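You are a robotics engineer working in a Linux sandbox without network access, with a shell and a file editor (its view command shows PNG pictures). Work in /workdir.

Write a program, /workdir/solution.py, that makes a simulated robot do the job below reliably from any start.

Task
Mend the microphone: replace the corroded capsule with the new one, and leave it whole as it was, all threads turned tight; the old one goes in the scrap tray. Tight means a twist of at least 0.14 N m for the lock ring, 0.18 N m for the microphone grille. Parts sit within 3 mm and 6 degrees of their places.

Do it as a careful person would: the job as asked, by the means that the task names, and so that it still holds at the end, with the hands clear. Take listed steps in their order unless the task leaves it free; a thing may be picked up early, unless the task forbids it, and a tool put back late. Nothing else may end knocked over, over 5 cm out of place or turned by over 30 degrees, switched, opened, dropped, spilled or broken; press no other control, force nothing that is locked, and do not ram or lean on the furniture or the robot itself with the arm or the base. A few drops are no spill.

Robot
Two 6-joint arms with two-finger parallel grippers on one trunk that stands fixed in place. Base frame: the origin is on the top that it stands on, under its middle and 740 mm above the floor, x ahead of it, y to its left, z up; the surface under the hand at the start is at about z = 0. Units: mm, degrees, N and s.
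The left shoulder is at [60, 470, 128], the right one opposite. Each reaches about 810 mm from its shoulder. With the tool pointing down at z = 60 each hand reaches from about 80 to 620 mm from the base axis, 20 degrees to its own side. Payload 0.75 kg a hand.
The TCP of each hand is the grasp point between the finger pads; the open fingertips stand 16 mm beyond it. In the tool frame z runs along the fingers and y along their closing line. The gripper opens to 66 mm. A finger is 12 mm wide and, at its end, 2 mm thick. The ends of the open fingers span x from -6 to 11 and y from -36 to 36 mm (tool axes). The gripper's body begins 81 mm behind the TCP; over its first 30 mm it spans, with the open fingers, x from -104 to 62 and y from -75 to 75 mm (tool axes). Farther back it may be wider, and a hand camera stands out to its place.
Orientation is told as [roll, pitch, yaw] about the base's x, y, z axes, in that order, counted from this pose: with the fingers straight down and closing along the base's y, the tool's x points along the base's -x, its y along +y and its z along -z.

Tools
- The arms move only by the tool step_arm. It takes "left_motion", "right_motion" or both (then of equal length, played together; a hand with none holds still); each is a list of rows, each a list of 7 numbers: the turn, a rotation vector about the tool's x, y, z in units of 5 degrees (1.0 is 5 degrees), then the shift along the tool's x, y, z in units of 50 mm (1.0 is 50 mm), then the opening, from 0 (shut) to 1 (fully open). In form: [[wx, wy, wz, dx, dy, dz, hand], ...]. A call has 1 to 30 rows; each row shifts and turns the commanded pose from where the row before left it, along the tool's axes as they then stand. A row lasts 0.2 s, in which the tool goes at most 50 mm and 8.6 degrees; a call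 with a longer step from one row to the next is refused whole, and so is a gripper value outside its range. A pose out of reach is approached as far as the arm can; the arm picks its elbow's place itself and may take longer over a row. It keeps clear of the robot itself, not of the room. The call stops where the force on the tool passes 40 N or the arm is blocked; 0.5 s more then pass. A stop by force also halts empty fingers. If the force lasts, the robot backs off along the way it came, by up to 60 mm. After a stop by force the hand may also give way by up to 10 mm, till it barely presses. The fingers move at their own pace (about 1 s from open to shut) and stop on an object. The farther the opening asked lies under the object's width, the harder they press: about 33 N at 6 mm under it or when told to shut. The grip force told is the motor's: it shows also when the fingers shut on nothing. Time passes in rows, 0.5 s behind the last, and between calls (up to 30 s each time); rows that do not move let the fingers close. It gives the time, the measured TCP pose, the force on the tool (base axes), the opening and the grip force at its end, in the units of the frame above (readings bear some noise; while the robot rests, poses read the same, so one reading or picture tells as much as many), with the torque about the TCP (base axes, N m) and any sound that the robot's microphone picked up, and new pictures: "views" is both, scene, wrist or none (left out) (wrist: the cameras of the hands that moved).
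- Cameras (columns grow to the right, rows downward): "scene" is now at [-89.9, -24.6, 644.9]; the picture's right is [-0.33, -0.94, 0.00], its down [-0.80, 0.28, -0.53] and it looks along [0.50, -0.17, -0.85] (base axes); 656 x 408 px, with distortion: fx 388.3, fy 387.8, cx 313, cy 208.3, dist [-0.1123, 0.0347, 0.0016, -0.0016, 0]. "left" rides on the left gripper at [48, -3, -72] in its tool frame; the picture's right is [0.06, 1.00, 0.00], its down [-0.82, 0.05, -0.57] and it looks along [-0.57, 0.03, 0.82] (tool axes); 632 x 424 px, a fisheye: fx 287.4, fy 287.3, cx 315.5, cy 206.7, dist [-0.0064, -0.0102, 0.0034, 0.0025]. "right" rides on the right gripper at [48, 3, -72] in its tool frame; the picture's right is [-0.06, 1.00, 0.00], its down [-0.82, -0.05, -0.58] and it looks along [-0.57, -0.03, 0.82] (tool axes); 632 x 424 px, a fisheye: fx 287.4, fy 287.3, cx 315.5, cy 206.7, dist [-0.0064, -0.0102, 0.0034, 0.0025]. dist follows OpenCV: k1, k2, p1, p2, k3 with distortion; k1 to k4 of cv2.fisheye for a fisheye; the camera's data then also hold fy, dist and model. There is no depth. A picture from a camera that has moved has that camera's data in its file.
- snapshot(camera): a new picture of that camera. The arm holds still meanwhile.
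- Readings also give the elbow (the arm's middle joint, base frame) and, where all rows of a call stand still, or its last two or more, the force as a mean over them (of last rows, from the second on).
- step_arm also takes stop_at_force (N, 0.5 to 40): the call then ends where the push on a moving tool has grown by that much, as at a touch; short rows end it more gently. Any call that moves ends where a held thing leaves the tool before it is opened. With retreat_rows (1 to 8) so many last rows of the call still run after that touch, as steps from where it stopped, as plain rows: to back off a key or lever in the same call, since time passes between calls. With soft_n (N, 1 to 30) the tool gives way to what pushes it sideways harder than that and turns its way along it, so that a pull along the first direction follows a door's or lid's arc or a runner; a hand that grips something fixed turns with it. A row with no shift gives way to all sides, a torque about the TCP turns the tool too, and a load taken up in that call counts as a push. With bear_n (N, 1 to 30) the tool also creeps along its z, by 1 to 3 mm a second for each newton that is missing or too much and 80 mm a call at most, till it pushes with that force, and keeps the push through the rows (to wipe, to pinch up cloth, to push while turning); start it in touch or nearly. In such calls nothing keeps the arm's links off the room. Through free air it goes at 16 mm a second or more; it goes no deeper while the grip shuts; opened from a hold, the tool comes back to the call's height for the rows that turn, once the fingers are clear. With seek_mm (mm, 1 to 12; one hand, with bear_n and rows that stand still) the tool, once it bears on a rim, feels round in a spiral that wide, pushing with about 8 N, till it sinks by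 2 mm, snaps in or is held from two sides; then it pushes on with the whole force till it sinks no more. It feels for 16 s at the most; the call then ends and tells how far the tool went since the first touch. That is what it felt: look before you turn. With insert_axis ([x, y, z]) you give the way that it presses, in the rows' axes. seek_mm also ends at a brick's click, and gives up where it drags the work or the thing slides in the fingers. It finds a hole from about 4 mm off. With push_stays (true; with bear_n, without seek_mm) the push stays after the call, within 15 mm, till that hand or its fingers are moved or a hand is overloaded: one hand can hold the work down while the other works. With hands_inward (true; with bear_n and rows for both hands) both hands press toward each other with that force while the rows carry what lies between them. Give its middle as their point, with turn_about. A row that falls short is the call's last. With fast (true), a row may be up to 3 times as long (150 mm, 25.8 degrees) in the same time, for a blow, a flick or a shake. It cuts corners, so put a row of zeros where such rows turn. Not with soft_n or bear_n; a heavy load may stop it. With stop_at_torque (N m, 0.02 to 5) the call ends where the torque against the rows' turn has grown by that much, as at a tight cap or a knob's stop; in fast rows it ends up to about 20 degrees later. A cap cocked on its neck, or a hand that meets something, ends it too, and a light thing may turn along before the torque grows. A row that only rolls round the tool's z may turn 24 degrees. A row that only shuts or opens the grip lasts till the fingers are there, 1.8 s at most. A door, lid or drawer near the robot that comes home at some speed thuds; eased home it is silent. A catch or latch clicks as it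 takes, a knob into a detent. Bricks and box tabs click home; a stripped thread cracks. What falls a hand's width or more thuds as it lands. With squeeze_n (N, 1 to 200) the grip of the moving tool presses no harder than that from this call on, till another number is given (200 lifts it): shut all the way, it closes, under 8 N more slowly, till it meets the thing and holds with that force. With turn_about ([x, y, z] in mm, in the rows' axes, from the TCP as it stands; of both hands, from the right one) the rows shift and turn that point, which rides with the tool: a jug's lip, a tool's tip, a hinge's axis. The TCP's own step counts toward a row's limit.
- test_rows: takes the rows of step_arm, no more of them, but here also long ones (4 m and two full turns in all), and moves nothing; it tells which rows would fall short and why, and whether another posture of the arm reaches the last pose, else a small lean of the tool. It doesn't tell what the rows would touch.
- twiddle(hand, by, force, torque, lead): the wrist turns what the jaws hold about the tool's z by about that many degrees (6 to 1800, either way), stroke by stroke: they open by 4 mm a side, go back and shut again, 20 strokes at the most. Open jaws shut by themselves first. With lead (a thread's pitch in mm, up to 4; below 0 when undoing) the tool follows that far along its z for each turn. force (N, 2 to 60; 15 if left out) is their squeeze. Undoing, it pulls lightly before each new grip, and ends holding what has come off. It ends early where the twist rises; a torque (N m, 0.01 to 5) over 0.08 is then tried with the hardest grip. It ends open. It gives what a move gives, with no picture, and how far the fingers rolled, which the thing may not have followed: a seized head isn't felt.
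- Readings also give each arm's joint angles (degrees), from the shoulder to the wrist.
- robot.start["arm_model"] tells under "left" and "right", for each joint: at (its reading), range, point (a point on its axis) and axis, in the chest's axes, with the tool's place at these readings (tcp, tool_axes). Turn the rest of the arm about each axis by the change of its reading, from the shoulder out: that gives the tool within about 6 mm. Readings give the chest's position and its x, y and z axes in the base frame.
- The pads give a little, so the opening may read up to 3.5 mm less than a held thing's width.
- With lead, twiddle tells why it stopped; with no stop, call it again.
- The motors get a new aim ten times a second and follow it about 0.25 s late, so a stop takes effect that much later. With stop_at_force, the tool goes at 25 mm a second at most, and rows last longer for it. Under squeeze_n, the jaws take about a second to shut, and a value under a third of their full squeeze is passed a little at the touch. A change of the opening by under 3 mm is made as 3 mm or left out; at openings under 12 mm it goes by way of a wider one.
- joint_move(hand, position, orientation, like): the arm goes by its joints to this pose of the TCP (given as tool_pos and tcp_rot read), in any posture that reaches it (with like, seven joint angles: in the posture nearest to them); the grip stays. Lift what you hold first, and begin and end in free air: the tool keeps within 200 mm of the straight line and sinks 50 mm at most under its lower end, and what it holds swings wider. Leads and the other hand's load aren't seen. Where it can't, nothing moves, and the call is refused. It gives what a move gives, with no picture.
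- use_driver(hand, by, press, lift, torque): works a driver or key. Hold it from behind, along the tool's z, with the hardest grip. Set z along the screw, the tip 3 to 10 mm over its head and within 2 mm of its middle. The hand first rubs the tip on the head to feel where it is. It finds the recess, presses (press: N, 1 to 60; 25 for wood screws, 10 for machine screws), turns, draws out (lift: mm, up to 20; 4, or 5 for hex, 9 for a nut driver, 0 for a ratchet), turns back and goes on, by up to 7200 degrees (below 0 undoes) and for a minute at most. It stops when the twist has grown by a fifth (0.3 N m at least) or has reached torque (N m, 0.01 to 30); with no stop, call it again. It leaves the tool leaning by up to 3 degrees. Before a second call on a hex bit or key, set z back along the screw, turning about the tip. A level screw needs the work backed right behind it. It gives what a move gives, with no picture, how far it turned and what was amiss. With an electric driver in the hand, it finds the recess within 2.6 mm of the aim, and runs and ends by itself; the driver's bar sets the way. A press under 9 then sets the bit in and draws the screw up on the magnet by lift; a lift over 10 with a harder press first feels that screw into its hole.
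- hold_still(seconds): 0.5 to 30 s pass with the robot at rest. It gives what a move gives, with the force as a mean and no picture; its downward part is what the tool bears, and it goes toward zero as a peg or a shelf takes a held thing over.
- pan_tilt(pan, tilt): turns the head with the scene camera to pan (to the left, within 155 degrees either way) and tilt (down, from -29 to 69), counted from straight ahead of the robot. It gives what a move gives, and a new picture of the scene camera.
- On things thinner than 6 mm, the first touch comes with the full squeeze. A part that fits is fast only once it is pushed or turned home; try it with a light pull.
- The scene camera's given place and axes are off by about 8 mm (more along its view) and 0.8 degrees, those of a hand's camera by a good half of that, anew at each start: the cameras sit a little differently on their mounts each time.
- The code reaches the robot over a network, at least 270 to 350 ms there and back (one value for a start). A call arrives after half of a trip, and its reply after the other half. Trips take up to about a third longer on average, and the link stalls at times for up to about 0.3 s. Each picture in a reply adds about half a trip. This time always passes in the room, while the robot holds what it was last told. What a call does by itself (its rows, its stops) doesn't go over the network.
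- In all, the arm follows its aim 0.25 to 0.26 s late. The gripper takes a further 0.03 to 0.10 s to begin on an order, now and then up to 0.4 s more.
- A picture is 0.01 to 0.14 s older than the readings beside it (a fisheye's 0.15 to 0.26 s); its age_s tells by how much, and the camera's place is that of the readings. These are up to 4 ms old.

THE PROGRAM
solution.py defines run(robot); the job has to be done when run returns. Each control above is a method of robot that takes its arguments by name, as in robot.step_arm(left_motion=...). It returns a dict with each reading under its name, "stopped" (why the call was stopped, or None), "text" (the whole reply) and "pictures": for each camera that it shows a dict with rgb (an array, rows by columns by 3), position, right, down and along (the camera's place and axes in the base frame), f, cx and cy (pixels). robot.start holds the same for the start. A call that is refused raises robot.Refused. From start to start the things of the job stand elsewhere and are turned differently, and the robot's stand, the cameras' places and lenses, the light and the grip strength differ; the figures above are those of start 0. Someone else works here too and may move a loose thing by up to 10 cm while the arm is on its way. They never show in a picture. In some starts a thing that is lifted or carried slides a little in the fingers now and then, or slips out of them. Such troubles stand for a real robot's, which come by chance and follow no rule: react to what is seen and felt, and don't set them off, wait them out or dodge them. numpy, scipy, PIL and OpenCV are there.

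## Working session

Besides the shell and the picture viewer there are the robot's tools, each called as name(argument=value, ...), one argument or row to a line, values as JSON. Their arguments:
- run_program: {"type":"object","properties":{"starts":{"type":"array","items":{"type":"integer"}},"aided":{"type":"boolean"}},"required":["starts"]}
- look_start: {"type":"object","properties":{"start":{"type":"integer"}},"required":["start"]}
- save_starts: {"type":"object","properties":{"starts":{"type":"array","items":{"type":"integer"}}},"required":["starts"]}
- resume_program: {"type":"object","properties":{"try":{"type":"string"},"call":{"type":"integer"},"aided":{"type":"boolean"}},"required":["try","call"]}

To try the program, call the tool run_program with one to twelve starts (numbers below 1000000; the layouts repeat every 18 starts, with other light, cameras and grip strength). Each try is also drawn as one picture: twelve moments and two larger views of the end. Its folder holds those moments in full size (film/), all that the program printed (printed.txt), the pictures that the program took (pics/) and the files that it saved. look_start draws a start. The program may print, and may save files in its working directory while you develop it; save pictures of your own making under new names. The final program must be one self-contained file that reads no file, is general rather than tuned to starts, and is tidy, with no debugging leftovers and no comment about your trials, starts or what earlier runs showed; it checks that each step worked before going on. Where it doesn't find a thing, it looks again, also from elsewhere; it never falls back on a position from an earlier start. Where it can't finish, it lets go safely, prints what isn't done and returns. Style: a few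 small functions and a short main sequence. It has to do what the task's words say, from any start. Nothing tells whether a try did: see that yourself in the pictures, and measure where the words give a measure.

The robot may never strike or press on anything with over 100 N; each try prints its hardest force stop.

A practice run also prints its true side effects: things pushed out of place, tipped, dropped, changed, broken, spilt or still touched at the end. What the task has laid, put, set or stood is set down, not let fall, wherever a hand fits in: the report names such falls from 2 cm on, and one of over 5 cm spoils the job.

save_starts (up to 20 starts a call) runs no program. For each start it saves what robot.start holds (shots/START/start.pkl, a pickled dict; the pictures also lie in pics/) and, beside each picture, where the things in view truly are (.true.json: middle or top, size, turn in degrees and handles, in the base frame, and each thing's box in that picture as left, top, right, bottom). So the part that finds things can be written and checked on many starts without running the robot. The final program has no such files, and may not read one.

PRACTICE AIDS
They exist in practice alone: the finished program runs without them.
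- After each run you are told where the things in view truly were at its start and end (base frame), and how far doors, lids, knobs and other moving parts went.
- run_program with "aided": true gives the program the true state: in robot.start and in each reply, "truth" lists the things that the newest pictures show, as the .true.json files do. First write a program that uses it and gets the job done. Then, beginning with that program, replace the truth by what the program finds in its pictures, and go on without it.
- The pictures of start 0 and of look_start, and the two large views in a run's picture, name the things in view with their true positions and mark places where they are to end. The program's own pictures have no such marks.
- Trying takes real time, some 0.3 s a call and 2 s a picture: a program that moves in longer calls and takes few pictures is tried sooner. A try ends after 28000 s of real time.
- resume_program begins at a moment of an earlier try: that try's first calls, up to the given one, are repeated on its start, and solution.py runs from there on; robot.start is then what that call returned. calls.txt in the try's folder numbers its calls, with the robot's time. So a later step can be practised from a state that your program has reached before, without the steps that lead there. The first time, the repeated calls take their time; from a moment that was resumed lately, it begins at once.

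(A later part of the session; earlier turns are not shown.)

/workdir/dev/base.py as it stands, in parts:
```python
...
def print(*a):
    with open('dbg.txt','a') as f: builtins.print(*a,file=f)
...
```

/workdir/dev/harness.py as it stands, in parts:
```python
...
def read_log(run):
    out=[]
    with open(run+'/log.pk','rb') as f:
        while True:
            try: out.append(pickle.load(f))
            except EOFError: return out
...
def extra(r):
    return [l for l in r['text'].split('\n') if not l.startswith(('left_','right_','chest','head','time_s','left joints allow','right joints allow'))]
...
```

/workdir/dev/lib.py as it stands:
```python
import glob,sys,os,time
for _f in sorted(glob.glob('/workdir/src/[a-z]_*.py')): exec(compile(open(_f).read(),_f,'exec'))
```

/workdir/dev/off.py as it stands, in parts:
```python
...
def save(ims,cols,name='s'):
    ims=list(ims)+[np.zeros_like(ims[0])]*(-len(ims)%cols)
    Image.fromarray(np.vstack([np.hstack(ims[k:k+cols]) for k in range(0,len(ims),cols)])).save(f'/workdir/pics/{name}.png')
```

```bash
cd /workdir; grep -v '^      \[' runs/024_start4/dbg.txt | cut -c1-210 | head -190
```

```text
calibration (np.float64(0.21948995535695515), 3578)
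fixtures [212. -60.   0.] 0.8802541 [ 224. -232.    0.] 0.65254897
CARRY grille right 0 [212. -60. 100.] [0. 0. 1.] -> [ 108. -164.    0.] [0. 0. 1.]
   mic [210.43 -61.69] moved [-1.57 -1.69] 0.71
   probe grille likeness 0.64 best 0.68 at -6 | z fit 0.46 0.8 | xyz 0.5 [-0.53 -0.73  2.12]
   mic [210.99 -61.84] moved [ 0.56 -0.15] 0.76
[32] closed on grille t=76 r p=[211.  -62.1 132. ] tw=-148 F=[ 3.1  9.5 -0.4] Tz=-0.02 w=49.9 g=18.0  
[34] unscrewed t=82 r p=[208.8 -62.7 132.9] tw=166 F=[ 0.8  4.  -0.3] Tz=-0.03 w=50.4 g=7.8  
   mic [209.57 -62.43] moved [-1.42 -0.59] 0.74
[42] closed on grille t=95 r p=[209.  -62.3 136. ] tw=-163 F=[ 0.7  0.3 -0.7] Tz=-0.01 w=50.4 g=7.3  
[43] unscrewed t=100 r p=[209.  -62.2 136.8] tw=165 F=[2.1 3.4 2.8] Tz=-0.02 w=50.4 g=6.5  
   mic [209.29 -62.59] moved [-0.27 -0.16] 0.77
[49] closed on grille t=111 r p=[209.2 -62.7 138.7] tw=-164 F=[0.2 0.4 0.5] Tz=0.04 w=50.6 g=7.4  
[50] unscrewed t=116 r p=[208.9 -62.6 139.2] tw=166 F=[-0.2  0.8  0.9] Tz=-0.08 w=50.4 g=7.3  
   mic [209.12 -62.61] moved [-0.18 -0.02] 0.76
[54] closed on grille t=125 r p=[209.1 -62.5 139.7] tw=-164 F=[-0.4 -2.2 -0.5] Tz=0.01 w=50.6 g=7.6  
[55] unscrewed t=130 r p=[209.3 -62.2 140. ] tw=166 F=[-0.9 -0.4 -0.3] Tz=-0.03 w=50.6 g=7.2  
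[56] closed on grille t=132 r p=[209.1 -62.1 141.2] tw=166 F=[-1.4 -5.   0.1] Tz=-0.01 w=50.2 g=18.7  
[58] pulled, foot at -0.8 t=135 r p=[209.3 -62.2 157.5] tw=166 F=[ 1.2  4.5 -1.6] Tz=0.0 w=50.2 g=18.3  
   in hand grille 0.42 shift [-1.06  0.3   3.38] pitch 4.0 ('true-tcp', array([ 7.77, -0.76, -2.91]), 1)
   in hand grille 0.4 shift [-0.74  0.44  2.8 ] pitch 3.7 ('true-tcp', array([ 6.58,  0.35, -2.28]), 0)
[67] entry t=150 r p=[ 108.5 -164.1   44.8] tw=29 F=[0.2 0.5 0.4] Tz=0.02 w=49.9 g=18.4  
[68] down True t=151 r p=[ 108.6 -163.5   36.5] tw=30 F=[ 0.  -0.5  7.1] Tz=0.07 w=49.9 g=18.5  
[69] put t=152 r p=[ 108.6 -163.2   36. ] tw=30 F=[ 0.7 -2.7 13.9] Tz=-0.03 w=49.9 g=18.5  
   part grille likeness 0.55 [ 106.6 -164.     0. ] [0. 0. 1.] moved [-1.4  0. ]
      edges 0.57 [ 108.01 -162.72    0.  ]
CARRY foam sock right 0 [209.12 -62.61 126.  ] [0. 0. 1.] -> [ 300. -340.    0.] [0. 0. 1.]
   mic [208.46 -62.2 ] moved [-0.66  0.41] 0.78
   probe foam sock likeness 0.81 best 0.84 at -3 | z fit 0.78 0.3 | xyz 0.98 [ 0.38  1.21 -2.03]
[81] closed on foam sock t=172 r p=[208.8 -61.7 152.6] tw=1 F=[ 0.9  1.7 -0.5] Tz=0.02 w=34.3 g=4.0  
   in hand foam sock 0.73 shift [-1.12  0.18  0.6 ] pitch -0.3 ('true-tcp', array([  7.17,  -1.37, -11.04]), 0)
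   in hand foam sock 0.82 shift [-1.26  0.18  0.82] pitch -0.2 ('true-tcp', array([  3.99,  -2.03, -11.85]), 0)
[89] entry t=184 r p=[ 300.2 -337.7   37.7] tw=2 F=[1.2 1.  1.8] Tz=0.0 w=34.3 g=3.7  
[90] down True t=186 r p=[ 299.8 -337.9   29. ] tw=2 F=[0.8 0.  1.9] Tz=-0.04 w=34.3 g=3.8  
[91] put t=187 r p=[ 299.9 -339.    26.2] tw=2 F=[-0.9  1.2  4.4] Tz=-0.06 w=34.3 g=4.4  
   part foam sock likeness 0.86 [ 298.6 -340.     0. ] [0. 0. 1.] moved [-1.4  0. ]
      edges 1.0 [ 299.93 -339.03    0.  ]
CARRY lock ring right 0 [208.46 -62.2  111.5 ] [0. 0. 1.] -> [ 300. -140.    0.] [0. 0. 1.]
   mic [208.72 -62.17] moved [0.26 0.03] 0.74
   probe lock ring likeness 0.86 best 0.92 at -6 | z fit 0.59 1.1 | xyz 0.64 [-0.3   0.05  1.8 ]
   mic [209.31 -61.98] moved [0.59 0.19] 0.73
[110] closed on lock ring t=215 r p=[209.  -62.  131.2] tw=-134 F=[1.8 0.8 0.8] Tz=0.01 w=36.3 g=22.3  
[112] unscrewed t=221 r p=[209.3 -62.1 131.9] tw=166 F=[-0.8  0.7  3.5] Tz=-0.04 w=36.5 g=7.8  
   mic [209.08 -62.25] moved [-0.24 -0.27] 0.75
[118] closed on lock ring t=232 r p=[209.  -62.3 132. ] tw=-148 F=[-1.2 -2.2  2.7] Tz=0.01 w=36.7 g=7.7  
[119] unscrewed t=237 r p=[208.8 -62.4 132.6] tw=165 F=[-1.2 -3.6  0.1] Tz=-0.01 w=36.5 g=6.5  
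   mic [209.33 -62.15] moved [0.26 0.11] 0.75
[123] closed on lock ring t=246 r p=[208.8 -61.7 132. ] tw=-149 F=[-1.5 -2.  -0.5] Tz=-0.01 w=36.5 g=9.0  
[124] unscrewed t=250 r p=[209.3 -62.  132.7] tw=166 F=[-0.2  2.4  4.8] Tz=-0.02 w=36.3 g=8.9  
   mic [209.01 -62.44] moved [-0.32 -0.3 ] 0.73
[128] closed on lock ring t=260 r p=[209.  -62.  131.4] tw=-149 F=[0.7 2.1 2.9] Tz=0.01 w=36.5 g=6.6  
[129] unscrewed t=264 r p=[209.4 -62.5 131.7] tw=166 F=[1.1 1.5 1.1] Tz=0.03 w=36.5 g=6.6  
[130] closed on lock ring t=266 r p=[209.4 -62.5 131.7] tw=166 F=[0.  2.  1.9] Tz=0.03 w=36.1 g=22.3  
[132] pulled, foot at -0.8 t=269 r p=[208.5 -63.4 142.9] tw=166 F=[ 0.6  1.6 -3.4] Tz=-0.04 w=35.9 g=21.5  
   in hand lock ring 0.67 shift [-1.44  0.08 -1.08] pitch -1.6 ('true-tcp', array([ 7.46, -1.37, -9.46]), 0)
   in hand lock ring 0.9 shift [-0.74  0.12 -1.2 ] pitch 0.1 ('true-tcp', array([  7.13,  -1.56, -10.14]), 0)
[140] entry t=285 r p=[ 301.5 -140.2   30.8] tw=-3 F=[ 1.6 -1.6  2.2] Tz=0.0 w=35.9 g=21.8  
[141] down True t=286 r p=[ 300.4 -139.9   20. ] tw=-3 F=[0.9 0.9 2. ] Tz=0.04 w=35.9 g=21.8  
[142] put t=287 r p=[ 300.1 -140.3   19.3] tw=-3 F=[-0.7 -0.8  1.2] Tz=0.03 w=35.9 g=21.7  
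   part lock ring likeness 1.02 [ 301.4 -138.6    0. ] [0. 0. 1.] moved [1.4 1.4]
      edges 0.89 [ 300.08 -139.36    0.  ]
CARRY old capsule right 0 [209.01 -62.44 109.  ] [0. 0. 1.] -> [ 224. -232.    4.] [0. 0. 1.]
   mic [208.74 -61.91] moved [-0.27  0.53] 0.88
   probe old capsule likeness 0.16 best 0.19 at -5 | z fit 0.72 -1.0 | xyz 0.79 [-0.46 -0.37  0.33]
[152] closed on old capsule t=302 r p=[208.7 -62.8 144.7] tw=1 F=[-0.3 -2.1  3.1] Tz=0.0 w=20.7 g=18.7  
   in hand old capsule 0.57 shift [12.35  0.63 -9.09] pitch 8.6 ('true-tcp', array([  7.27,  -1.18, -17.66]), 0)
   in hand old capsule 0.79 shift [ 8.03  0.6  -7.18] pitch 3.1 ('true-tcp', array([  5.25,  -0.82, -17.72]), 0)
[160] entry t=314 r p=[ 224.2 -232.8   49.5] tw=-4 F=[-0.4  0.3  2.1] Tz=0.03 w=20.7 g=19.2  
[161] down True t=315 r p=[ 223.8 -232.8   41.9] tw=-4 F=[0.  0.5 1.4] Tz=0.0 w=20.7 g=19.2  
[162] put t=316 r p=[ 224.  -232.4   39.8] tw=-4 F=[-1.2  0.   7.8] Tz=0.05 w=20.7 g=18.9  
   part old capsule likeness 0.44 [ 224. -232.    4.] [0. 0. 1.] moved [0. 0.]
      edges 0.86 [ 224.57 -231.53    4.  ]
   inspect new capsule [112.  92.   0.] -> 0.33 [133.25 104.    12.  ] [-1.  0.  0.]
CARRY new capsule left 90 [133.25 104.    12.  ] [-1.  0.  0.] -> [136.09 142.33  13.  ] [-0.66  0.75  0.  ]
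   part new capsule likeness 0.53 [130.27 102.86  12.  ] [-0.99  0.14  0.  ] moved [-2.98 -1.14]
[182] closed on new capsule t=348 l p=[101.9 108.   21. ] tw=74 F=[ 1.3 -3.4  3.8] Tz=-0.01 w=20.9 g=18.6  
   in hand new capsule 0.1 shift [ 17.     1.09 -15.95] pitch 35.6 ('true-tcp', array([21.11, -2.99, -8.94]), 96)
   in hand new capsule 0.26 shift [-11.77  -1.45  18.6 ] pitch -1.7 ('true-tcp', array([ 17.72, -10.67,  -8.41]), 96)
[188] entry t=358 l p=[117.7 164.4  33.5] tw=30 F=[-0.1 -0.4  1.9] Tz=-0.02 w=20.9 g=18.3  
[189] down True t=360 l p=[119.4 163.4  24. ] tw=30 F=[-0.8 -2.3  2.9] Tz=0.0 w=20.9 g=18.7  
[190] put t=361 l p=[117.  163.9  21.1] tw=31 F=[ 0.8 -0.7  2.9] Tz=0.0 w=20.9 g=17.8  
   part new capsule likeness 0.36 [137.49 140.93  13.  ] [-0.66  0.75  0.  ] moved [ 1.4 -1.4]
CARRY new capsule left 45 [137.49 140.93  13.  ] [-0.66  0.75  0.  ] -> [128. 156.   0.] [0. 0. 1.]
   part new capsule likeness 0.27 [134.69 140.93  13.  ] [-0.66  0.75  0.  ] moved [-2.8  0. ]
[203] closed on new capsule t=381 l p=[112.4 166.   21.7] tw=138 F=[0.2 1.6 1.3] Tz=-0.06 w=20.7 g=17.6  
   in hand new capsule 0.12 shift [ -5.45   3.45 -21.69] pitch -31.4 ('true-tcp', array([ 20.58, -16.  ,  -8.68]), 96)
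   in hand new capsule 1.0 shift [ 0.79  0.04 -8.34] pitch -6.5 ('true-tcp', array([  2.73,   5.21, -15.23]), 6)
[209] entry t=393 l p=[134.2 148.   42.8] tw=16 F=[-0.1 -2.2  2. ] Tz=0.0 w=20.7 g=17.8  
[210] down True t=394 l p=[134.2 149.5  35.4] tw=15 F=[ 0.8 -1.7  2.5] Tz=0.02 w=20.7 g=18.4  
[211] put t=395 l p=[134.  149.5  33.8] tw=15 F=[ 1.6 -1.4  5. ] Tz=-0.02 w=20.7 g=17.7  
   part new capsule likeness 0.39 [129.4 154.6   0. ] [0. 0. 1.] moved [ 1.4 -1.4]
      edges 0.78 [130.06 154.71   0.  ]
CARRY new capsule left -15 [130.06 154.71   0.  ] [0. 0. 1.] -> [208.74 -61.91 109.  ] [0. 0. 1.]
   part new capsule likeness 0.6 [130.06 154.71   0.  ] [0. 0. 1.] moved [0. 0.]
      edges 1.0 [129.67 155.37   0.  ]
[223] closed on new capsule t=415 l p=[130.  158.   35.7] tw=-4 F=[ 0.7 -1.2  4.1] Tz=-0.04 w=20.7 g=19.1  
   in hand new capsule 0.86 shift [-3.86  0.37  3.35] pitch -3.1 ('true-tcp', array([  8.99,  -4.02, -17.71]), 0)
   in hand new capsule 0.75 shift [ 6.27  0.28 -5.95] pitch 5.3 ('true-tcp', array([  7.96,  -4.67, -17.7 ]), 0)
   mic [208.43 -60.71] moved [-0.31  1.2 ] 0.47
[234] entry t=430 l p=[207.4 -57.  158.5] tw=4 F=[ 0.8 -2.6 -0.1] Tz=0.04 w=20.7 g=19.0  
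[236] down True t=432 l p=[207.8 -58.3 148.7] tw=4 F=[ 0.6 -3.1  2.7] Tz=0.03 w=20.7 g=19.4  
[237] put t=434 l p=[207.8 -58.5 145.4] tw=4 F=[ 0.  -0.9  2.3] Tz=-0.02 w=20.7 g=19.0  
   mic [208.21 -60.78] moved [-0.22 -0.07] 0.48
   probe new capsule likeness 0.47 best 0.47 at -1 | z fit 0.82 0.5 | xyz 1.0 [0.21 1.   2.03]
CARRY lock ring right 0 [ 300.08 -139.36    0.  ] [0. 0. 1.] -> [208.21 -60.78 114.7 ] [0. 0. 1.]
   part lock ring likeness 1.05 [ 301.48 -137.96    0.  ] [0. 0. 1.] moved [1.4 1.4]
      edges 0.89 [ 299.85 -139.29    0.  ]
[249] closed on lock ring t=453 r p=[ 298.8 -139.5   17.4] tw=-3 F=[0.2 0.2 5.2] Tz=0.0 w=35.9 g=22.6  
   in hand lock ring 0.92 shift [-0.21  0.2   0.32] pitch 0.3 ('true-tcp', array([  7.16,  -1.5 , -10.44]), 0)
   in hand lock ring 0.89 shift [-0.5   0.11  0.44] pitch -0.6 ('true-tcp', array([  7.89,  -0.74, -10.45]), 0)
   mic [208.67 -62.15] moved [ 0.46 -1.37] 0.82
[255] entry t=462 r p=[208.2 -62.4 169. ] tw=1 F=[-0.2  0.4  1.6] Tz=0.01 w=35.9 g=22.6  
[259] down True t=467 r p=[208.8 -63.1 134.7] tw=1 F=[0.8 0.1 1.7] Tz=-0.03 w=35.9 g=22.6  
[260] put t=468 r p=[208.4 -62.5 133.5] tw=1 F=[0.2 0.2 1.8] Tz=-0.01 w=35.9 g=22.1  
   mic [208.71 -62.78] moved [ 0.04 -0.63] 0.75
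[268] closed on lock ring t=480 r p=[209.  -62.5 135.8] tw=136 F=[ 0.6 -0.6  0.9] Tz=-0.05 w=36.3 g=8.3  
[269] screwed t=486 r p=[208.8 -61.  135.3] tw=-162 F=[1.1 1.5 0.2] Tz=0.05 w=35.6 g=6.9  
   mic [209.14 -62.57] moved [0.43 0.21] 0.73
[274] closed on lock ring t=497 r p=[207.6 -63.3 130.8] tw=153 F=[-0.5 -1.3  0.7] Tz=0.0 w=35.2 g=8.3  
[275] screwed t=503 r p=[209.9 -64.8 129.8] tw=-161 F=[-0.2 -4.5  6.1] Tz=0.03 w=35.0 g=7.5  
   mic [209.99 -63.43] moved [ 0.85 -0.85] 0.75
[284] closed on lock ring t=518 r p=[210.5 -62.2 133.9] tw=153 F=[2.  4.8 0.4] Tz=0.02 w=35.2 g=8.8  
[285] screwed t=524 r p=[208.5 -61.3 133.3] tw=-162 F=[0.2 2.  0.1] Tz=0.02 w=35.2 g=9.2  
   mic [208.78 -62.29] moved [-1.21  1.14] 0.73
[294] closed on lock ring t=538 r p=[207.7 -62.6 128.4] tw=153 F=[ 1.1  2.  -0.3] Tz=0.0 w=35.2 g=7.9  
[295] screwed t=542 r p=[209.1 -63.  128. ] tw=-16 F=[-1.  -3.4  1. ] Tz=-0.06 w=35.9 g=5.6 stopped in row 16 (right hand): the torque grew by the amoun 
[296] closed on lock ring t=543 r p=[209.1 -63.  128. ] tw=-16 F=[-0.2 -1.4  1.3] Tz=-0.04 w=35.0 g=24.4  
[297] tighten 0.30 t=544 r p=[209.1 -63.  128. ] tw=-16 F=[ 1.1 -0.4 -1.5] Tz=0.32 w=35.0 g=24.4  
[298] tighten 0.55 t=545 r p=[208.7 -62.9 128. ] tw=-17 F=[ 1.5 -0.9  0.2] Tz=0.57 w=35.0 g=24.0  
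   mic [208.46 -62.48] moved [-0.32 -0.19] 0.84
   probe lock ring likeness 0.93 best 1.03 at -5 | z fit 0.67 1.0 | xyz 0.67 [-0.09  0.29  0.56]
CARRY foam sock right 0 [ 299.93 -339.03    0.  ] [0. 0. 1.] -> [208.46 -62.48 126.  ] [0. 0. 1.]
   part foam sock likeness 0.87 [ 299.93 -339.03    0.  ] [0. 0. 1.] moved [0. 0.]
      edges 1.0 [ 299.98 -339.16    0.  ]
[310] closed on foam sock t=565 r p=[ 298.8 -338.6   23.4] tw=3 F=[0.6 0.8 1.9] Tz=0.03 w=29.7 g=3.6  
SETBACK the fingers missed the foam sock
[310] setback t=565 r p=[ 298.8 -338.6   23.4] tw=3 F=[0.6 0.8 1.9] Tz=0.03 w=29.7 g=3.6  
fixtures [208. -60.   0.] 0.80867875 [ 220. -240.    0.] 0.5748054
   blob [ 300. -336.    0.] 0.7778262
   inspect foam sock [ 300. -336.    0.] -> 0.96 [ 299. -338.    0.] [0. 0. 1.]
CARRY foam sock right 0 [ 299. -338.    0.] [0. 0. 1.] -> [208. -60. 126.] [0. 0. 1.]
   part foam sock likeness 0.91 [ 299. -338.    0.] [0. 0. 1.] moved [0. 0.]
      edges 1.0 [ 299.29 -337.81    0.  ]
[341] closed on foam sock t=632 r p=[ 298.8 -338.1   23.3] tw=2 F=[-0.2 -0.3  1.4] Tz=0.04 w=28.4 g=1.0  
SETBACK the fingers missed the foam sock
[341] setback t=632 r p=[ 298.8 -338.1   23.3] tw=2 F=[-0.2 -0.3  1.4] Tz=0.04 w=28.4 g=1.0  
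fixtures [208. -60.   0.] 0.81580573 [ 220. -236.    0.] 0.62285244
   blob [ 300. -336.    0.] 0.77638197
   inspect foam sock [ 300. -336.    0.] -> 0.95 [ 299. -338.    0.] [0. 0. 1.]
CARRY foam sock right 0 [ 299. -338.    0.] [0. 0. 1.] -> [208. -60. 126.] [0. 0. 1.]
   part foam sock likeness 0.89 [ 299. -338.    0.] [0. 0. 1.] moved [0. 0.]
      edges 1.0 [ 299.22 -337.87    0.  ]
[372] closed on foam sock t=700 r p=[ 299.1 -338.3   23.6] tw=2 F=[-0.2  0.   0.7] Tz=0.0 w=28.6 g=8.4  
SETBACK the fingers missed the foam sock
[372] setback t=700 r p=[ 299.1 -338.3   23.6] tw=2 F=[-0.2  0.   0.7] Tz=0.0 w=28.6 g=8.4  
fixtures [208. -60.   0.] 0.82004035 [ 220. -240.    0.] 0.59485865
   blob [ 300. -340.    0.] 0.7832726
   inspect foam sock [ 300. -340.    0.] -> 0.94 [ 299. -339.    0.] [0. 0. 1.]
CARRY foam sock right 0 [ 299. -339.    0.] [0. 0. 1.] -> [208. -60. 126.] [0. 0. 1.]
   part foam sock likeness 0.88 [ 299. -339.    0.] [0. 0. 1.] moved [0. 0.]
      edges 0.99 [ 299.32 -338.22    0.  ]
[403] closed on foam sock t=767 r p=[ 297.5 -338.5   24.3] tw=2 F=[-1.1 -0.4  1.3] Tz=-0.07 w=31.7 g=6.9  
SETBACK the fingers missed the foam sock
[403] setback t=767 r p=[ 297.5 -338.5   24.3] tw=2 F=[-1.1 -0.4  1.3] Tz=-0.07 w=31.7 g=6.9  
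fixtures [208. -60.   0.] 0.79745716 [ 220. -236.    0.] 0.5718434
   blob [ 296. -336.    0.] 0.7709924
   inspect foam sock [ 296. -336.    0.] -> 0.95 [ 298. -338.    0.] [0. 0. 1.]
CARRY foam sock right 0 [ 298. -338.    0.] [0. 0. 1.] -> [208. -60. 126.] [0. 0. 1.]
   part foam sock likeness 0.89 [ 298. -338.    0.] [0. 0. 1.] moved [0. 0.]
      edges 0.99 [ 298.48 -337.54    0.  ]
[433] closed on foam sock t=832 r p=[ 298.4 -337.6   23.2] tw=1 F=[1.1 0.1 1.4] Tz=-0.05 w=31.7 g=7.6  
SETBACK the fingers missed the foam sock
[433] setback t=832 r p=[ 298.4 -337.6   23.2] tw=1 F=[1.1 0.1 1.4] Tz=-0.05 w=31.7 g=7.6  
fixtures [208. -60.   0.] 0.81239605 [ 220. -236.    0.] 0.5913543
   blob [ 296. -336.    0.] 0.7553166
   inspect foam sock [ 296. -336.    0.] -> 0.94 [ 298. -338.    0.] [0. 0. 1.]
CARRY foam sock right 0 [ 298. -338.    0.] [0. 0. 1.] -> [208. -60. 126.] [0. 0. 1.]
   part foam sock likeness 0.88 [ 298. -338.    0.] [0. 0. 1.] moved [0. 0.]
      edges 0.99 [ 298.45 -336.91    0.  ]
[464] closed on foam sock t=899 r p=[ 297.7 -338.1   23.9] tw=2 F=[ 0.4  0.5 -0.4] Tz=0.04 w=31.0 g=1.1  
SETBACK the fingers missed the foam sock
[464] setback t=899 r p=[ 297.7 -338.1   23.9] tw=2 F=[ 0.4  0.5 -0.4] Tz=0.04 w=31.0 g=1.1  
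fixtures [208. -60.   0.] 0.812631 [ 220. -240.    0.] 0.5846787
   blob [ 296. -336.    0.] 0.7785512
   inspect foam sock [ 296. -336.    0.] -> 0.93 [ 298. -337.    0.] [0. 0. 1.]
CARRY foam sock right 0 [ 298. -337.    0.] [0. 0. 1.] -> [208. -60. 126.] [0. 0. 1.]
   part foam sock likeness 0.86 [ 298. -337.    0.] [0. 0. 1.] moved [0. 0.]
      edges 0.98 [ 298.84 -337.27    0.  ]
[494] closed on foam sock t=965 r p=[ 297.9 -336.9   23.2] tw=2 F=[-0.2  0.2  0.8] Tz=-0.03 w=30.8 g=9.8  
SETBACK the fingers missed the foam sock
```

```bash
cd /workdir; for s in 0 1 2; do echo == $s; grep -v '^      \[' runs/024_start$s/dbg.txt | awk '/CARRY foam/{n++} n>=2' | cut -c1-200 | grep -v 'fixtures\|blob\|edges\|setback' | head -40; done
```

```text
== 0
CARRY foam sock right 0 [  97.29 -167.47    0.  ] [0. 0. 1.] -> [263.34  -9.47 126.  ] [0. 0. 1.]
   part foam sock likeness 0.85 [  97.29 -167.47    0.  ] [0. 0. 1.] moved [0. 0.]
[319] closed on foam sock t=591 r p=[  98.2 -168.4   23. ] tw=-3 F=[ 0.3 -0.1  2. ] Tz=-0.06 w=33.4 g=1.6  
   in hand foam sock 0.25 shift [-0.79  1.87  2.68] pitch 0.6 ('true-tcp', array([ 2.56,  0.55, -8.  ]), 0)
SETBACK the foam sock slipped out
   inspect foam sock [  96. -172.    0.] -> 0.94 [  98. -168.    0.] [0. 0. 1.]
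CARRY foam sock right 0 [  98. -168.    0.] [0. 0. 1.] -> [264.  -8. 126.] [0. 0. 1.]
   part foam sock likeness 0.84 [  98. -168.    0.] [0. 0. 1.] moved [0. 0.]
[350] closed on foam sock t=656 r p=[  99.2 -168.3   23.7] tw=-3 F=[-0.2  2.5  1.4] Tz=-0.07 w=33.8 g=1.6  
   in hand foam sock 0.38 shift [ 0.27 -2.1   2.53] pitch 8.1 ('true-tcp', array([ 1.77, -0.56, -8.69]), 0)
SETBACK the foam sock slipped out
   inspect foam sock [ 100. -172.    0.] -> 0.93 [  99. -169.    0.] [0. 0. 1.]
CARRY foam sock right 0 [  99. -169.    0.] [0. 0. 1.] -> [264.  -8. 126.] [0. 0. 1.]
   part foam sock likeness 0.85 [  97.6 -169.     0. ] [0. 0. 1.] moved [-1.4  0. ]
[383] closed on foam sock t=724 r p=[  98.2 -168.2   25.1] tw=-3 F=[0.2 1.4 0. ] Tz=0.04 w=30.4 g=8.7  
SETBACK the fingers missed the foam sock
   inspect foam sock [  96. -172.    0.] -> 0.92 [  97. -168.    0.] [0. 0. 1.]
CARRY foam sock right 0 [  97. -168.    0.] [0. 0. 1.] -> [264.  -8. 126.] [0. 0. 1.]
   part foam sock likeness 0.84 [  95.6 -169.4    0. ] [0. 0. 1.] moved [-1.4 -1.4]
[413] closed on foam sock t=789 r p=[  97.9 -169.4   23.2] tw=-3 F=[ 1.4 -2.2 -0.3] Tz=-0.01 w=30.0 g=10.4  
SETBACK the fingers missed the foam sock
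   inspect foam sock [  96. -172.    0.] -> 0.93 [  98. -169.    0.] [0. 0. 1.]
CARRY foam sock right 0 [  98. -169.    0.] [0. 0. 1.] -> [264.  -8. 126.] [0. 0. 1.]
   part foam sock likeness 0.85 [  96.6 -169.     0. ] [0. 0. 1.] moved [-1.4  0. ]
[445] closed on foam sock t=857 r p=[  97.8 -167.5   24.6] tw=-3 F=[ 0.5 -2.   1. ] Tz=-0.03 w=29.3 g=8.2  
SETBACK the fingers missed the foam sock
   inspect foam sock [  96. -172.    0.] -> 0.93 [  97. -169.    0.] [0. 0. 1.]
CARRY foam sock right 0 [  97. -169.    0.] [0. 0. 1.] -> [264.  -8. 126.] [0. 0. 1.]
   part foam sock likeness 0.85 [  97. -169.    0.] [0. 0. 1.] moved [0. 0.]
[476] closed on foam sock t=922 r p=[  97.2 -168.2   23.4] tw=-3 F=[-0.2  1.6  1.8] Tz=-0.06 w=30.8 g=9.2  
SETBACK the fingers missed the foam sock
   inspect foam sock [  96. -172.    0.] -> 0.93 [  97. -169.    0.] [0. 0. 1.]
CARRY foam sock right 0 [  97. -169.    0.] [0. 0. 1.] -> [264.  -8. 126.] [0. 0. 1.]
   part foam sock likeness 0.86 [  97.  -170.4    0. ] [0. 0. 1.] moved [ 0.  -1.4]
[507] closed on foam sock t=990 r p=[  96.2 -170.9   25.4] tw=-3 F=[-0.9  2.6  0. ] Tz=0.04 w=30.4 g=2.9  
SETBACK the fingers missed the foam sock
   inspect foam sock [  96. -172.    0.] -> 0.93 [  95. -169.    0.] [0. 0. 1.]
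CARRY foam sock right 0 [  95. -169.    0.] [0. 0. 1.] -> [264.  -8. 126.] [0. 0. 1.]
   part foam sock likeness 0.87 [  95.  -170.4    0. ] [0. 0. 1.] moved [ 0.  -1.4]
[539] closed on foam sock t=1056 r p=[  94.9 -169.1   26. ] tw=-3 F=[0.1 2.1 0.5] Tz=0.01 w=31.2 g=9.5  
== 1
CARRY foam sock left 0 [284.81 207.84   8.5 ] [0. 0. 1.] -> [204.63  53.73 126.  ] [0. 0. 1.]
   part foam sock likeness 0.87 [284.81 206.44   8.5 ] [0. 0. 1.] moved [ 0.  -1.4]
[268] closed on foam sock t=506 l p=[284.4 207.5  31. ] tw=1 F=[ 0.2 -1.2  2. ] Tz=-0.02 w=32.0 g=5.2  
   in hand foam sock 0.4 shift [-0.78 -0.74  1.86] pitch 5.3 ('true-tcp', array([ 2.96,  0.38, -6.67]), 0)
SETBACK the foam sock slipped out
   inspect foam sock [284. 212.   0.] -> 0.83 [283.  209.   29.5] [ 0.  0. -1.]
CARRY foam sock left 135 [283.  209.   29.5] [ 0.  0. -1.] -> [298.5  210.69  26.6 ] [-0.98 -0.18  0.  ]
   part foam sock likeness 1.07 [290.  200.6  29.5] [ 0.  0. -1.] moved [ 7.  -8.4]
[309] closed on foam sock t=585 l p=[293.5 204.3  27.1] tw=-154 F=[ 1.6 -4.3 19.9] Tz=0.05 w=25.7 g=8.2  
SETBACK the fingers missed the foam sock
   inspect foam sock [284. 220.   0.] -> 0.83 [285.  216.   29.5] [ 0.  0. -1.]
CARRY foam sock left 135 [285.  216.   29.5] [ 0.  0. -1.] -> [302.43 219.04  26.6 ] [-0.98 -0.21  0.  ]
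   part foam sock likeness 1.07 [294.8 210.4  29.5] [ 0.  0. -1.] moved [ 9.8 -5.6]
SETBACK the hand met something on its way to the foam sock
   inspect foam sock [288. 216.   0.] -> 0.85 [287.  214.   29.5] [ 0.  0. -1.]
CARRY foam sock left 135 [287.  214.   29.5] [ 0.  0. -1.] -> [306.41 219.17  26.6 ] [-0.98 -0.21  0.  ]
   part foam sock likeness 1.07 [294.  211.2  29.5] [ 0.  0. -1.] moved [ 7.  -2.8]
SETBACK the hand met something on its way to the foam sock
   inspect foam sock [288. 216.   0.] -> 0.84 [288.  213.    8.5] [0. 0. 1.]
CARRY foam sock left 0 [288.  213.    8.5] [0. 0. 1.] -> [204.  52. 126.] [0. 0. 1.]
   part foam sock likeness 0.85 [289.4 213.    8.5] [0. 0. 1.] moved [1.4 0. ]
[400] closed on foam sock t=777 l p=[289.1 213.8  30.9] tw=-0 F=[ 0.2 -0.9  1.6] Tz=0.04 w=31.0 g=1.8  
SETBACK the fingers missed the foam sock
   inspect foam sock [288. 216.   0.] -> 0.82 [289.  214.   29.5] [ 0.  0. -1.]
CARRY foam sock left 135 [289.  214.   29.5] [ 0.  0. -1.] -> [306.41 219.17  26.6 ] [-0.98 -0.21  0.  ]
   part foam sock likeness 1.07 [296.  209.8  29.5] [ 0.  0. -1.] moved [ 7.  -4.2]
SETBACK the hand met something on its way to the foam sock
   inspect foam sock [292. 216.   0.] -> 0.84 [289.  214.   29.5] [ 0.  0. -1.]
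CARRY foam sock left 135 [289.  214.   29.5] [ 0.  0. -1.] -> [306.41 219.17  26.6 ] [-0.98 -0.21  0.  ]
   part foam sock likeness 1.07 [297.4 209.8  29.5] [ 0.  0. -1.] moved [ 8.4 -4.2]
SETBACK the hand met something on its way to the foam sock
   inspect foam sock [292. 216.   0.] -> 0.84 [290.  213.    8.5] [0. 0. 1.]
CARRY foam sock left 0 [290.  213.    8.5] [0. 0. 1.] -> [204.  52. 126.] [0. 0. 1.]
   part foam sock likeness 0.86 [291.4 211.6   8.5] [0. 0. 1.] moved [ 1.4 -1.4]
[493] closed on foam sock t=971 l p=[291.3 212.8  32.7] tw=-1 F=[ 1.7 -3.  -0.2] Tz=-0.01 w=30.7 g=1.1  
SETBACK the fingers missed the foam sock
   inspect foam sock [292. 216.   0.] -> 0.84 [291.  214.    8.5] [0. 0. 1.]
CARRY foam sock left 0 [291.  214.    8.5] [0. 0. 1.] -> [204.  52. 126.] [0. 0. 1.]
   part foam sock likeness 0.85 [291.  212.6   8.5] [0. 0. 1.] moved [ 0.  -1.4]
[524] closed on foam sock t=1037 l p=[291.2 214.2  31. ] tw=-1 F=[ 0.4 -1.1  0.5] Tz=0.03 w=27.4 g=6.7  
== 2
CARRY foam sock left 0 [300.69 207.04   8.5 ] [0. 0. 1.] -> [155.79  23.78 126.  ] [0. 0. 1.]
   part foam sock likeness 0.86 [300.69 207.04   8.5 ] [0. 0. 1.] moved [0. 0.]
[487] closed on foam sock t=910 l p=[298.7 209.1  29.6] tw=-1 F=[ 1.1 -0.2  2.8] Tz=0.02 w=31.1 g=1.6  
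SETBACK the fingers missed the foam sock
   inspect foam sock [300. 212.   0.] -> 0.85 [299.  208.   29.5] [ 0.  0. -1.]
CARRY foam sock left 135 [299.  208.   29.5] [ 0.  0. -1.] -> [314.4  211.19  26.6 ] [-0.98 -0.22  0.  ]
   part foam sock likeness 1.07 [304.6 205.2  29.5] [ 0.  0. -1.] moved [ 5.6 -2.8]
SETBACK the hand met something on its way to the foam sock
   inspect foam sock [300. 208.   0.] -> 0.85 [300.  207.   29.5] [ 0.  0. -1.]
CARRY foam sock left 135 [300.  207.   29.5] [ 0.  0. -1.] -> [314.4  211.19  26.6 ] [-0.98 -0.22  0.  ]
   part foam sock likeness 1.07 [305.6 204.2  29.5] [ 0.  0. -1.] moved [ 5.6 -2.8]
SETBACK the hand met something on its way to the foam sock
   inspect foam sock [304. 208.   0.] -> 0.85 [301.  207.   29.5] [ 0.  0. -1.]
CARRY foam sock left 135 [301.  207.   29.5] [ 0.  0. -1.] -> [314.4  211.19  26.6 ] [-0.98 -0.22  0.  ]
   part foam sock likeness 1.07 [305.2 204.2  29.5] [ 0.  0. -1.] moved [ 4.2 -2.8]
SETBACK the hand met something on its way to the foam sock
   inspect foam sock [304. 208.   0.] -> 0.86 [304.  205.   29.5] [ 0.  0. -1.]
CARRY foam sock left 135 [304.  205.   29.5] [ 0.  0. -1.] -> [314.43 207.08  26.6 ] [-0.98 -0.21  0.  ]
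   part foam sock likeness 1.07 [308.2 202.2  29.5] [ 0.  0. -1.] moved [ 4.2 -2.8]
SETBACK the hand met something on its way to the foam sock
   inspect foam sock [308. 204.   0.] -> 0.85 [306.  203.   29.5] [ 0.  0. -1.]
CARRY foam sock left 135 [306.  203.   29.5] [ 0.  0. -1.] -> [314.43 207.08  26.6 ] [-0.98 -0.21  0.  ]
   part foam sock likeness 1.07 [311.6 200.2  29.5] [ 0.  0. -1.] moved [ 5.6 -2.8]
SETBACK the hand met something on its way to the foam sock
   inspect foam sock [308. 204.   0.] -> 0.86 [308.  201.    8.5] [0. 0. 1.]
CARRY foam sock left 0 [308.  201.    8.5] [0. 0. 1.] -> [156.  24. 126.] [0. 0. 1.]
   part foam sock likeness 0.85 [308.  201.    8.5] [0. 0. 1.] moved [0. 0.]
[668] closed on foam sock t=1289 l p=[308.4 202.1  29.8] tw=-1 F=[ 1.4 -0.9  0.9] Tz=0.01 w=30.5 g=8.0  
SETBACK the fingers missed the foam sock
   inspect foam sock [312. 204.   0.] -> 0.86 [309.  201.   29.5] [ 0.  0. -1.]
CARRY foam sock left 135 [309.  201.   29.5] [ 0.  0. -1.] -> [314.45 202.97  26.6 ] [-0.98 -0.2   0.  ]
   part foam sock likeness 1.07 [314.6 198.2  29.5] [ 0.  0. -1.] moved [ 5.6 -2.8]
SETBACK the hand met something on its way to the foam sock
   inspect foam sock [312. 204.   0.] -> 0.85 [310.  200.   29.5] [ 0.  0. -1.]
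CARRY foam sock left 135 [310.  200.   29.5] [ 0.  0. -1.] -> [314.45 202.97  26.6 ] [-0.98 -0.2   0.  ]
   part foam sock likeness 1.07 [315.6 197.2  29.5] [ 0.  0. -1.] moved [ 5.6 -2.8]
SETBACK the hand met something on its way to the foam sock
   inspect foam sock [312. 200.   0.] -> 0.85 [312.  198.   29.5] [ 0.  0. -1.]
CARRY foam sock left 135 [312.  198.   29.5] [ 0.  0. -1.] -> [314.47 198.87  26.6 ] [-0.98 -0.19  0.  ]
   part foam sock likeness 1.07 [317.6 195.2  29.5] [ 0.  0. -1.] moved [ 5.6 -2.8]
```

```bash
cd /workdir; cat dev/calls.py; python3 dev/calls.py 024_start4 308 313; python3 - <<'E'
import sys; sys.path.insert(0,'dev')
from harness import *
log=read_log('runs/024_start4')
for i in (81,82,83,310,311,341,372): print(i,log[i][1] if len(str(log[i][1]))<200 else '', extra(log[i][2]), log[i][2]['right_width'])
E
```

```text
import sys; sys.path.insert(0,'/workdir/dev')
from harness import *
log=read_log('/workdir/runs/'+sys.argv[1]); a,b=int(sys.argv[2]),int(sys.argv[3])
for i,(n,k,r) in enumerate(log):
    if a<=i<=b and 'left_tool_pos' in r:
        s='left' if 'left_motion' in k else 'right'; rows=np.array(k.get(s+'_motion',[[0]*7]))
        print(i,r['time_s'],s[0],len(rows),(rows[:,:6].sum(0)*[5,5,5,50,50,50]).round(1),round(rows[-1,6],2),{x:y for x,y in k.items() if 'motion' not in x} or '',r[s+'_tool_pos'],'F',r[s+'_wrist_force'],'Tz',r[s+'_ft_torque'][2],'w',r[s+'_width'],r[s+'_grip_force'],extra(r) or '',[p['file'].split('/')[-1] for p in r['pictures'].values()] or '')
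308 560.5 r 3 [ 0.2  1.4 -0.1  3.2 -0.2 18.7] 0.82  [302.4, -339.8, 38.3] F [0.4, -0.2, 2.3] Tz -0.02 w 55.0 0.0  
309 561.7 r 2 [-0.2 -0.1  0.  -0.4  0.7 13. ] 0.82  [303.0, -338.4, 25.9] F [0.5, 0.1, 2.5] Tz 0.05 w 55.0 0.0  
310 564.7 r 1 [0. 0. 0. 0. 0. 0.] 0.0 {'squeeze_n': 3} [301.9, -338.7, 23.6] F [0.6, 0.8, 1.9] Tz 0.03 w 29.7 3.6  
311 565.8 r 1 [0. 0. 0. 0. 0. 0.] 0.0 {'views': 'wrist'} [301.9, -338.6, 23.6] F [0.4, -0.2, 0.4] Tz 0.04 w 29.5 2.8  ['355_right.png']
312 567.4 r 1 [0. 0. 0. 0. 0. 0.] 0.82  [302.0, -338.9, 23.5] F [-0.2, -0.2, 1.1] Tz -0.03 w 54.3 0.0  
313 569.9 r 8 [  -0.    -1.2   -0.2   -4.6    1.5 -187.9] 0.82  [302.3, -341.4, 205.0] F [0.5, 0.8, -2.3] Tz 0.05 w 54.3 0.1  
81 {'right_motion': [[0.0, 0.0, 0.0, 0.0, 0.0, 0.0, 0.0]], 'squeeze_n': 3} [] 34.3
82 {'right_motion': [[0.0, 0.0, 0.0, 0.0, 0.0, 0.0, 0.0]], 'views': 'wrist'} [] 34.3
83  [] 34.3
310 {'right_motion': [[0.0, 0.0, 0.0, 0.0, 0.0, 0.0, 0.0]], 'squeeze_n': 3} [] 29.7
311 {'right_motion': [[0.0, 0.0, 0.0, 0.0, 0.0, 0.0, 0.0]], 'views': 'wrist'} [] 29.5
341 {'right_motion': [[0.0, 0.0, 0.0, 0.0, 0.0, 0.0, 0.0]], 'squeeze_n': 3} [] 28.4
372 {'right_motion': [[0.0, 0.0, 0.0, 0.0, 0.0, 0.0, 0.0]], 'squeeze_n': 3} [] 28.6
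```

```bash
cd /workdir; python3 dev/calls.py 024_start0 317 330 | cut -c1-220;  python3 dev/calls.py 024_start0 350 358| cut -c1-220; python3 dev/calls.py 024_start1 268 274| cut -c1-220; python3 - <<'E'
import sys; sys.path.insert(0,'dev')
from off import *
log=read_log('runs/024_start0'); ims=[]
for i in range(315,326):
    for c,p in log[i][2]['pictures'].items(): print(i,c,p['file']); ims.append(np.array(Image.open(p['file']).convert('RGB')))
log=read_log('runs/024_start4')
for i in (82,311):
    for c,p in log[i][2]['pictures'].items(): ims.append(np.array(Image.open(p['file']).convert('RGB')))
save(ims[:6],3)
E
```

```text
317 587.4 r 2 [-0.1 -0.2  0.1  0.4 -0.5 13.4] 0.82  [98.3, -167.1, 37.7] F [0.1, 0.0, 0.7] Tz 0.03 w 54.7 0.0  
318 588.7 r 2 [ 0.1  0.3  0.3 -0.2 -1.1 12.9] 0.82  [99.9, -167.0, 24.6] F [-0.3, 0.8, 2.8] Tz -0.02 w 54.7 0.1  
319 591.2 r 1 [0. 0. 0. 0. 0. 0.] 0.0 {'squeeze_n': 3} [100.0, -167.9, 23.1] F [0.3, -0.1, 2.0] Tz -0.06 w 33.4 1.6  
320 592.8 r 1 [0. 0. 0. 0. 0. 0.] 0.0 {'views': 'wrist'} [100.2, -168.0, 23.1] F [0.4, 0.6, 3.1] Tz -0.05 w 28.9 11.0  ['363_right.png']
321 594.1 r 1 [0. 0. 0. 0. 0. 0.] 0.0 {'views': 'wrist'} [100.3, -168.0, 23.1] F [0.3, 0.2, 4.4] Tz 0.0 w 29.3 3.9  ['364_right.png']
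322 595.8 r 1 [0. 0. 0. 0. 0. 0.] 0.82  [100.3, -168.1, 23.0] F [1.0, 0.5, 0.9] Tz -0.03 w 54.0 0.1  
323 598.2 r 8 [  -0.1   -1.4   -0.1   -0.6    1.7 -191.5] 0.82  [100.2, -169.8, 205.1] F [0.2, 1.2, -3.0] Tz -0.01 w 54.0 0.1  
324 600.3 r 6 [  -0.1    0.2    9.4  120.1 -171.5  -53.6] 0.82  [233.9, -330.6, 258.8] F [-0.4, 1.2, -3.1] Tz 0.01 w 54.0 0.0  
325 601.8 l 3 [   0.    -1.    19.9 -105.7  -50.2  -22.1] 0.62  [202.8, 219.4, 279.8] F [-1.8, 3.7, -4.0] Tz 0.0 w 40.7 0.1  
326 602.9 l 1 [0. 0. 0. 0. 0. 0.] 0.62 {'views': 'wrist'} [203.0, 218.9, 280.3] F [-1.6, 4.1, -3.9] Tz 0.02 w 40.7 0.0  ['370_right.png', '370_left.png']
327 606.0 l 9 [  8.6  11.8 -69.8 -66.5  19.3  47.7] 0.62  [252.9, 166.5, 227.1] F [-4.7, 5.1, -3.2] Tz -0.02 w 40.7 0.2  
328 607.0 l 1 [0. 0. 0. 0. 0. 0.] 0.62 {'views': 'wrist'} [253.0, 166.3, 227.4] F [-3.1, 5.8, -2.9] Tz 0.0 w 40.7 0.0  ['372_right.png', '372_left.png']
329 612.0 l 19 [-18.8  -0.6 144.5   1.4  22.7 -14.2] 0.62  [285.2, 162.4, 238.4] F [3.4, -6.2, 2.1] Tz 0.02 w 40.7 0.1  
330 613.1 l 1 [0. 0. 0. 0. 0. 0.] 0.62 {'views': 'wrist'} [285.2, 162.6, 238.2] F [3.4, -6.2, 1.5] Tz 0.05 w 40.7 0.1  ['374_right.png', '374_left.png']
350 656.5 r 1 [0. 0. 0. 0. 0. 0.] 0.0 {'squeeze_n': 3} [101.0, -167.8, 23.8] F [-0.2, 2.5, 1.4] Tz -0.07 w 33.8 1.6  
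351 657.6 r 1 [0. 0. 0. 0. 0. 0.] 0.0 {'views': 'wrist'} [101.0, -167.9, 23.8] F [0.1, 0.8, 1.6] Tz -0.05 w 30.0 3.0  ['396_right.png']
352 659.0 r 1 [0. 0. 0. 0. 0. 0.] 0.0 {'views': 'wrist'} [101.0, -167.9, 23.7] F [-0.3, 0.0, 3.6] Tz -0.03 w 30.0 3.4  ['397_right.png']
353 660.6 r 1 [0. 0. 0. 0. 0. 0.] 0.82  [101.1, -167.9, 23.6] F [-0.6, -0.8, 1.2] Tz -0.03 w 54.0 0.0  
354 663.1 r 8 [  -0.2   -1.6   -0.1   -1.7    1.1 -190.9] 0.82  [100.6, -169.0, 205.8] F [0.3, 1.5, -2.2] Tz 0.01 w 54.0 0.0  
355 665.2 r 6 [  -0.     0.5    9.7  121.1 -171.2  -53.2] 0.82  [233.6, -328.4, 259.9] F [0.1, 0.4, -2.9] Tz -0.03 w 54.0 0.0  
356 666.7 l 3 [   0.    -1.    19.9 -105.7  -50.2  -22.1] 0.62  [204.3, 218.2, 280.4] F [-1.4, 4.0, -4.2] Tz 0.01 w 40.7 0.0  
357 667.7 l 1 [0. 0. 0. 0. 0. 0.] 0.62 {'views': 'wrist'} [204.9, 217.1, 280.6] F [-2.4, 4.0, -3.4] Tz -0.01 w 40.7 0.0  ['403_right.png', '403_left.png']
358 670.8 l 9 [  8.6  11.8 -69.8 -66.5  19.3  47.7] 0.62  [251.6, 166.9, 226.4] F [-4.9, 5.7, -2.8] Tz 0.0 w 40.7 0.1  
268 505.7 l 1 [0. 0. 0. 0. 0. 0.] 0.0 {'squeeze_n': 3} [286.7, 203.4, 30.9] F [0.2, -1.2, 2.0] Tz -0.02 w 32.0 5.2  
269 507.3 l 1 [0. 0. 0. 0. 0. 0.] 0.0 {'views': 'wrist'} [286.3, 203.5, 30.6] F [1.9, -2.1, 2.3] Tz 0.03 w 28.1 3.0  ['310_left.png']
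270 508.6 l 1 [0. 0. 0. 0. 0. 0.] 0.0 {'views': 'wrist'} [286.3, 203.6, 30.6] F [1.5, -2.6, 3.5] Tz 0.03 w 28.1 3.6  ['311_left.png']
271 511.1 l 1 [0. 0. 0. 0. 0. 0.] 0.82  [285.8, 204.1, 30.7] F [1.1, -1.2, 0.2] Tz -0.03 w 54.1 0.0  
272 513.6 l 8 [  -0.1   -1.5   -0.2   -1.6    2.5 -183.9] 0.82  [284.3, 205.9, 203.3] F [0.1, -0.8, -2.7] Tz 0.02 w 54.1 0.0  
273 515.2 l 4 [  0.2   0.7  19.9 133.5  22.6 -54.2] 0.82  [232.3, 333.1, 262.7] F [1.9, -2.7, 1.8] Tz -0.01 w 54.1 0.1  
274 516.3 l 1 [ 0.   0.3  0.3 -9.6  1.4  1. ] 0.82  [232.1, 326.5, 260.7] F [-2.2, 1.4, -3.3] Tz -0.04 w 54.1 0.0  
315 right /workdir/runs/024_start0/pics/358_right.png
320 right /workdir/runs/024_start0/pics/363_right.png
321 right /workdir/runs/024_start0/pics/364_right.png
```

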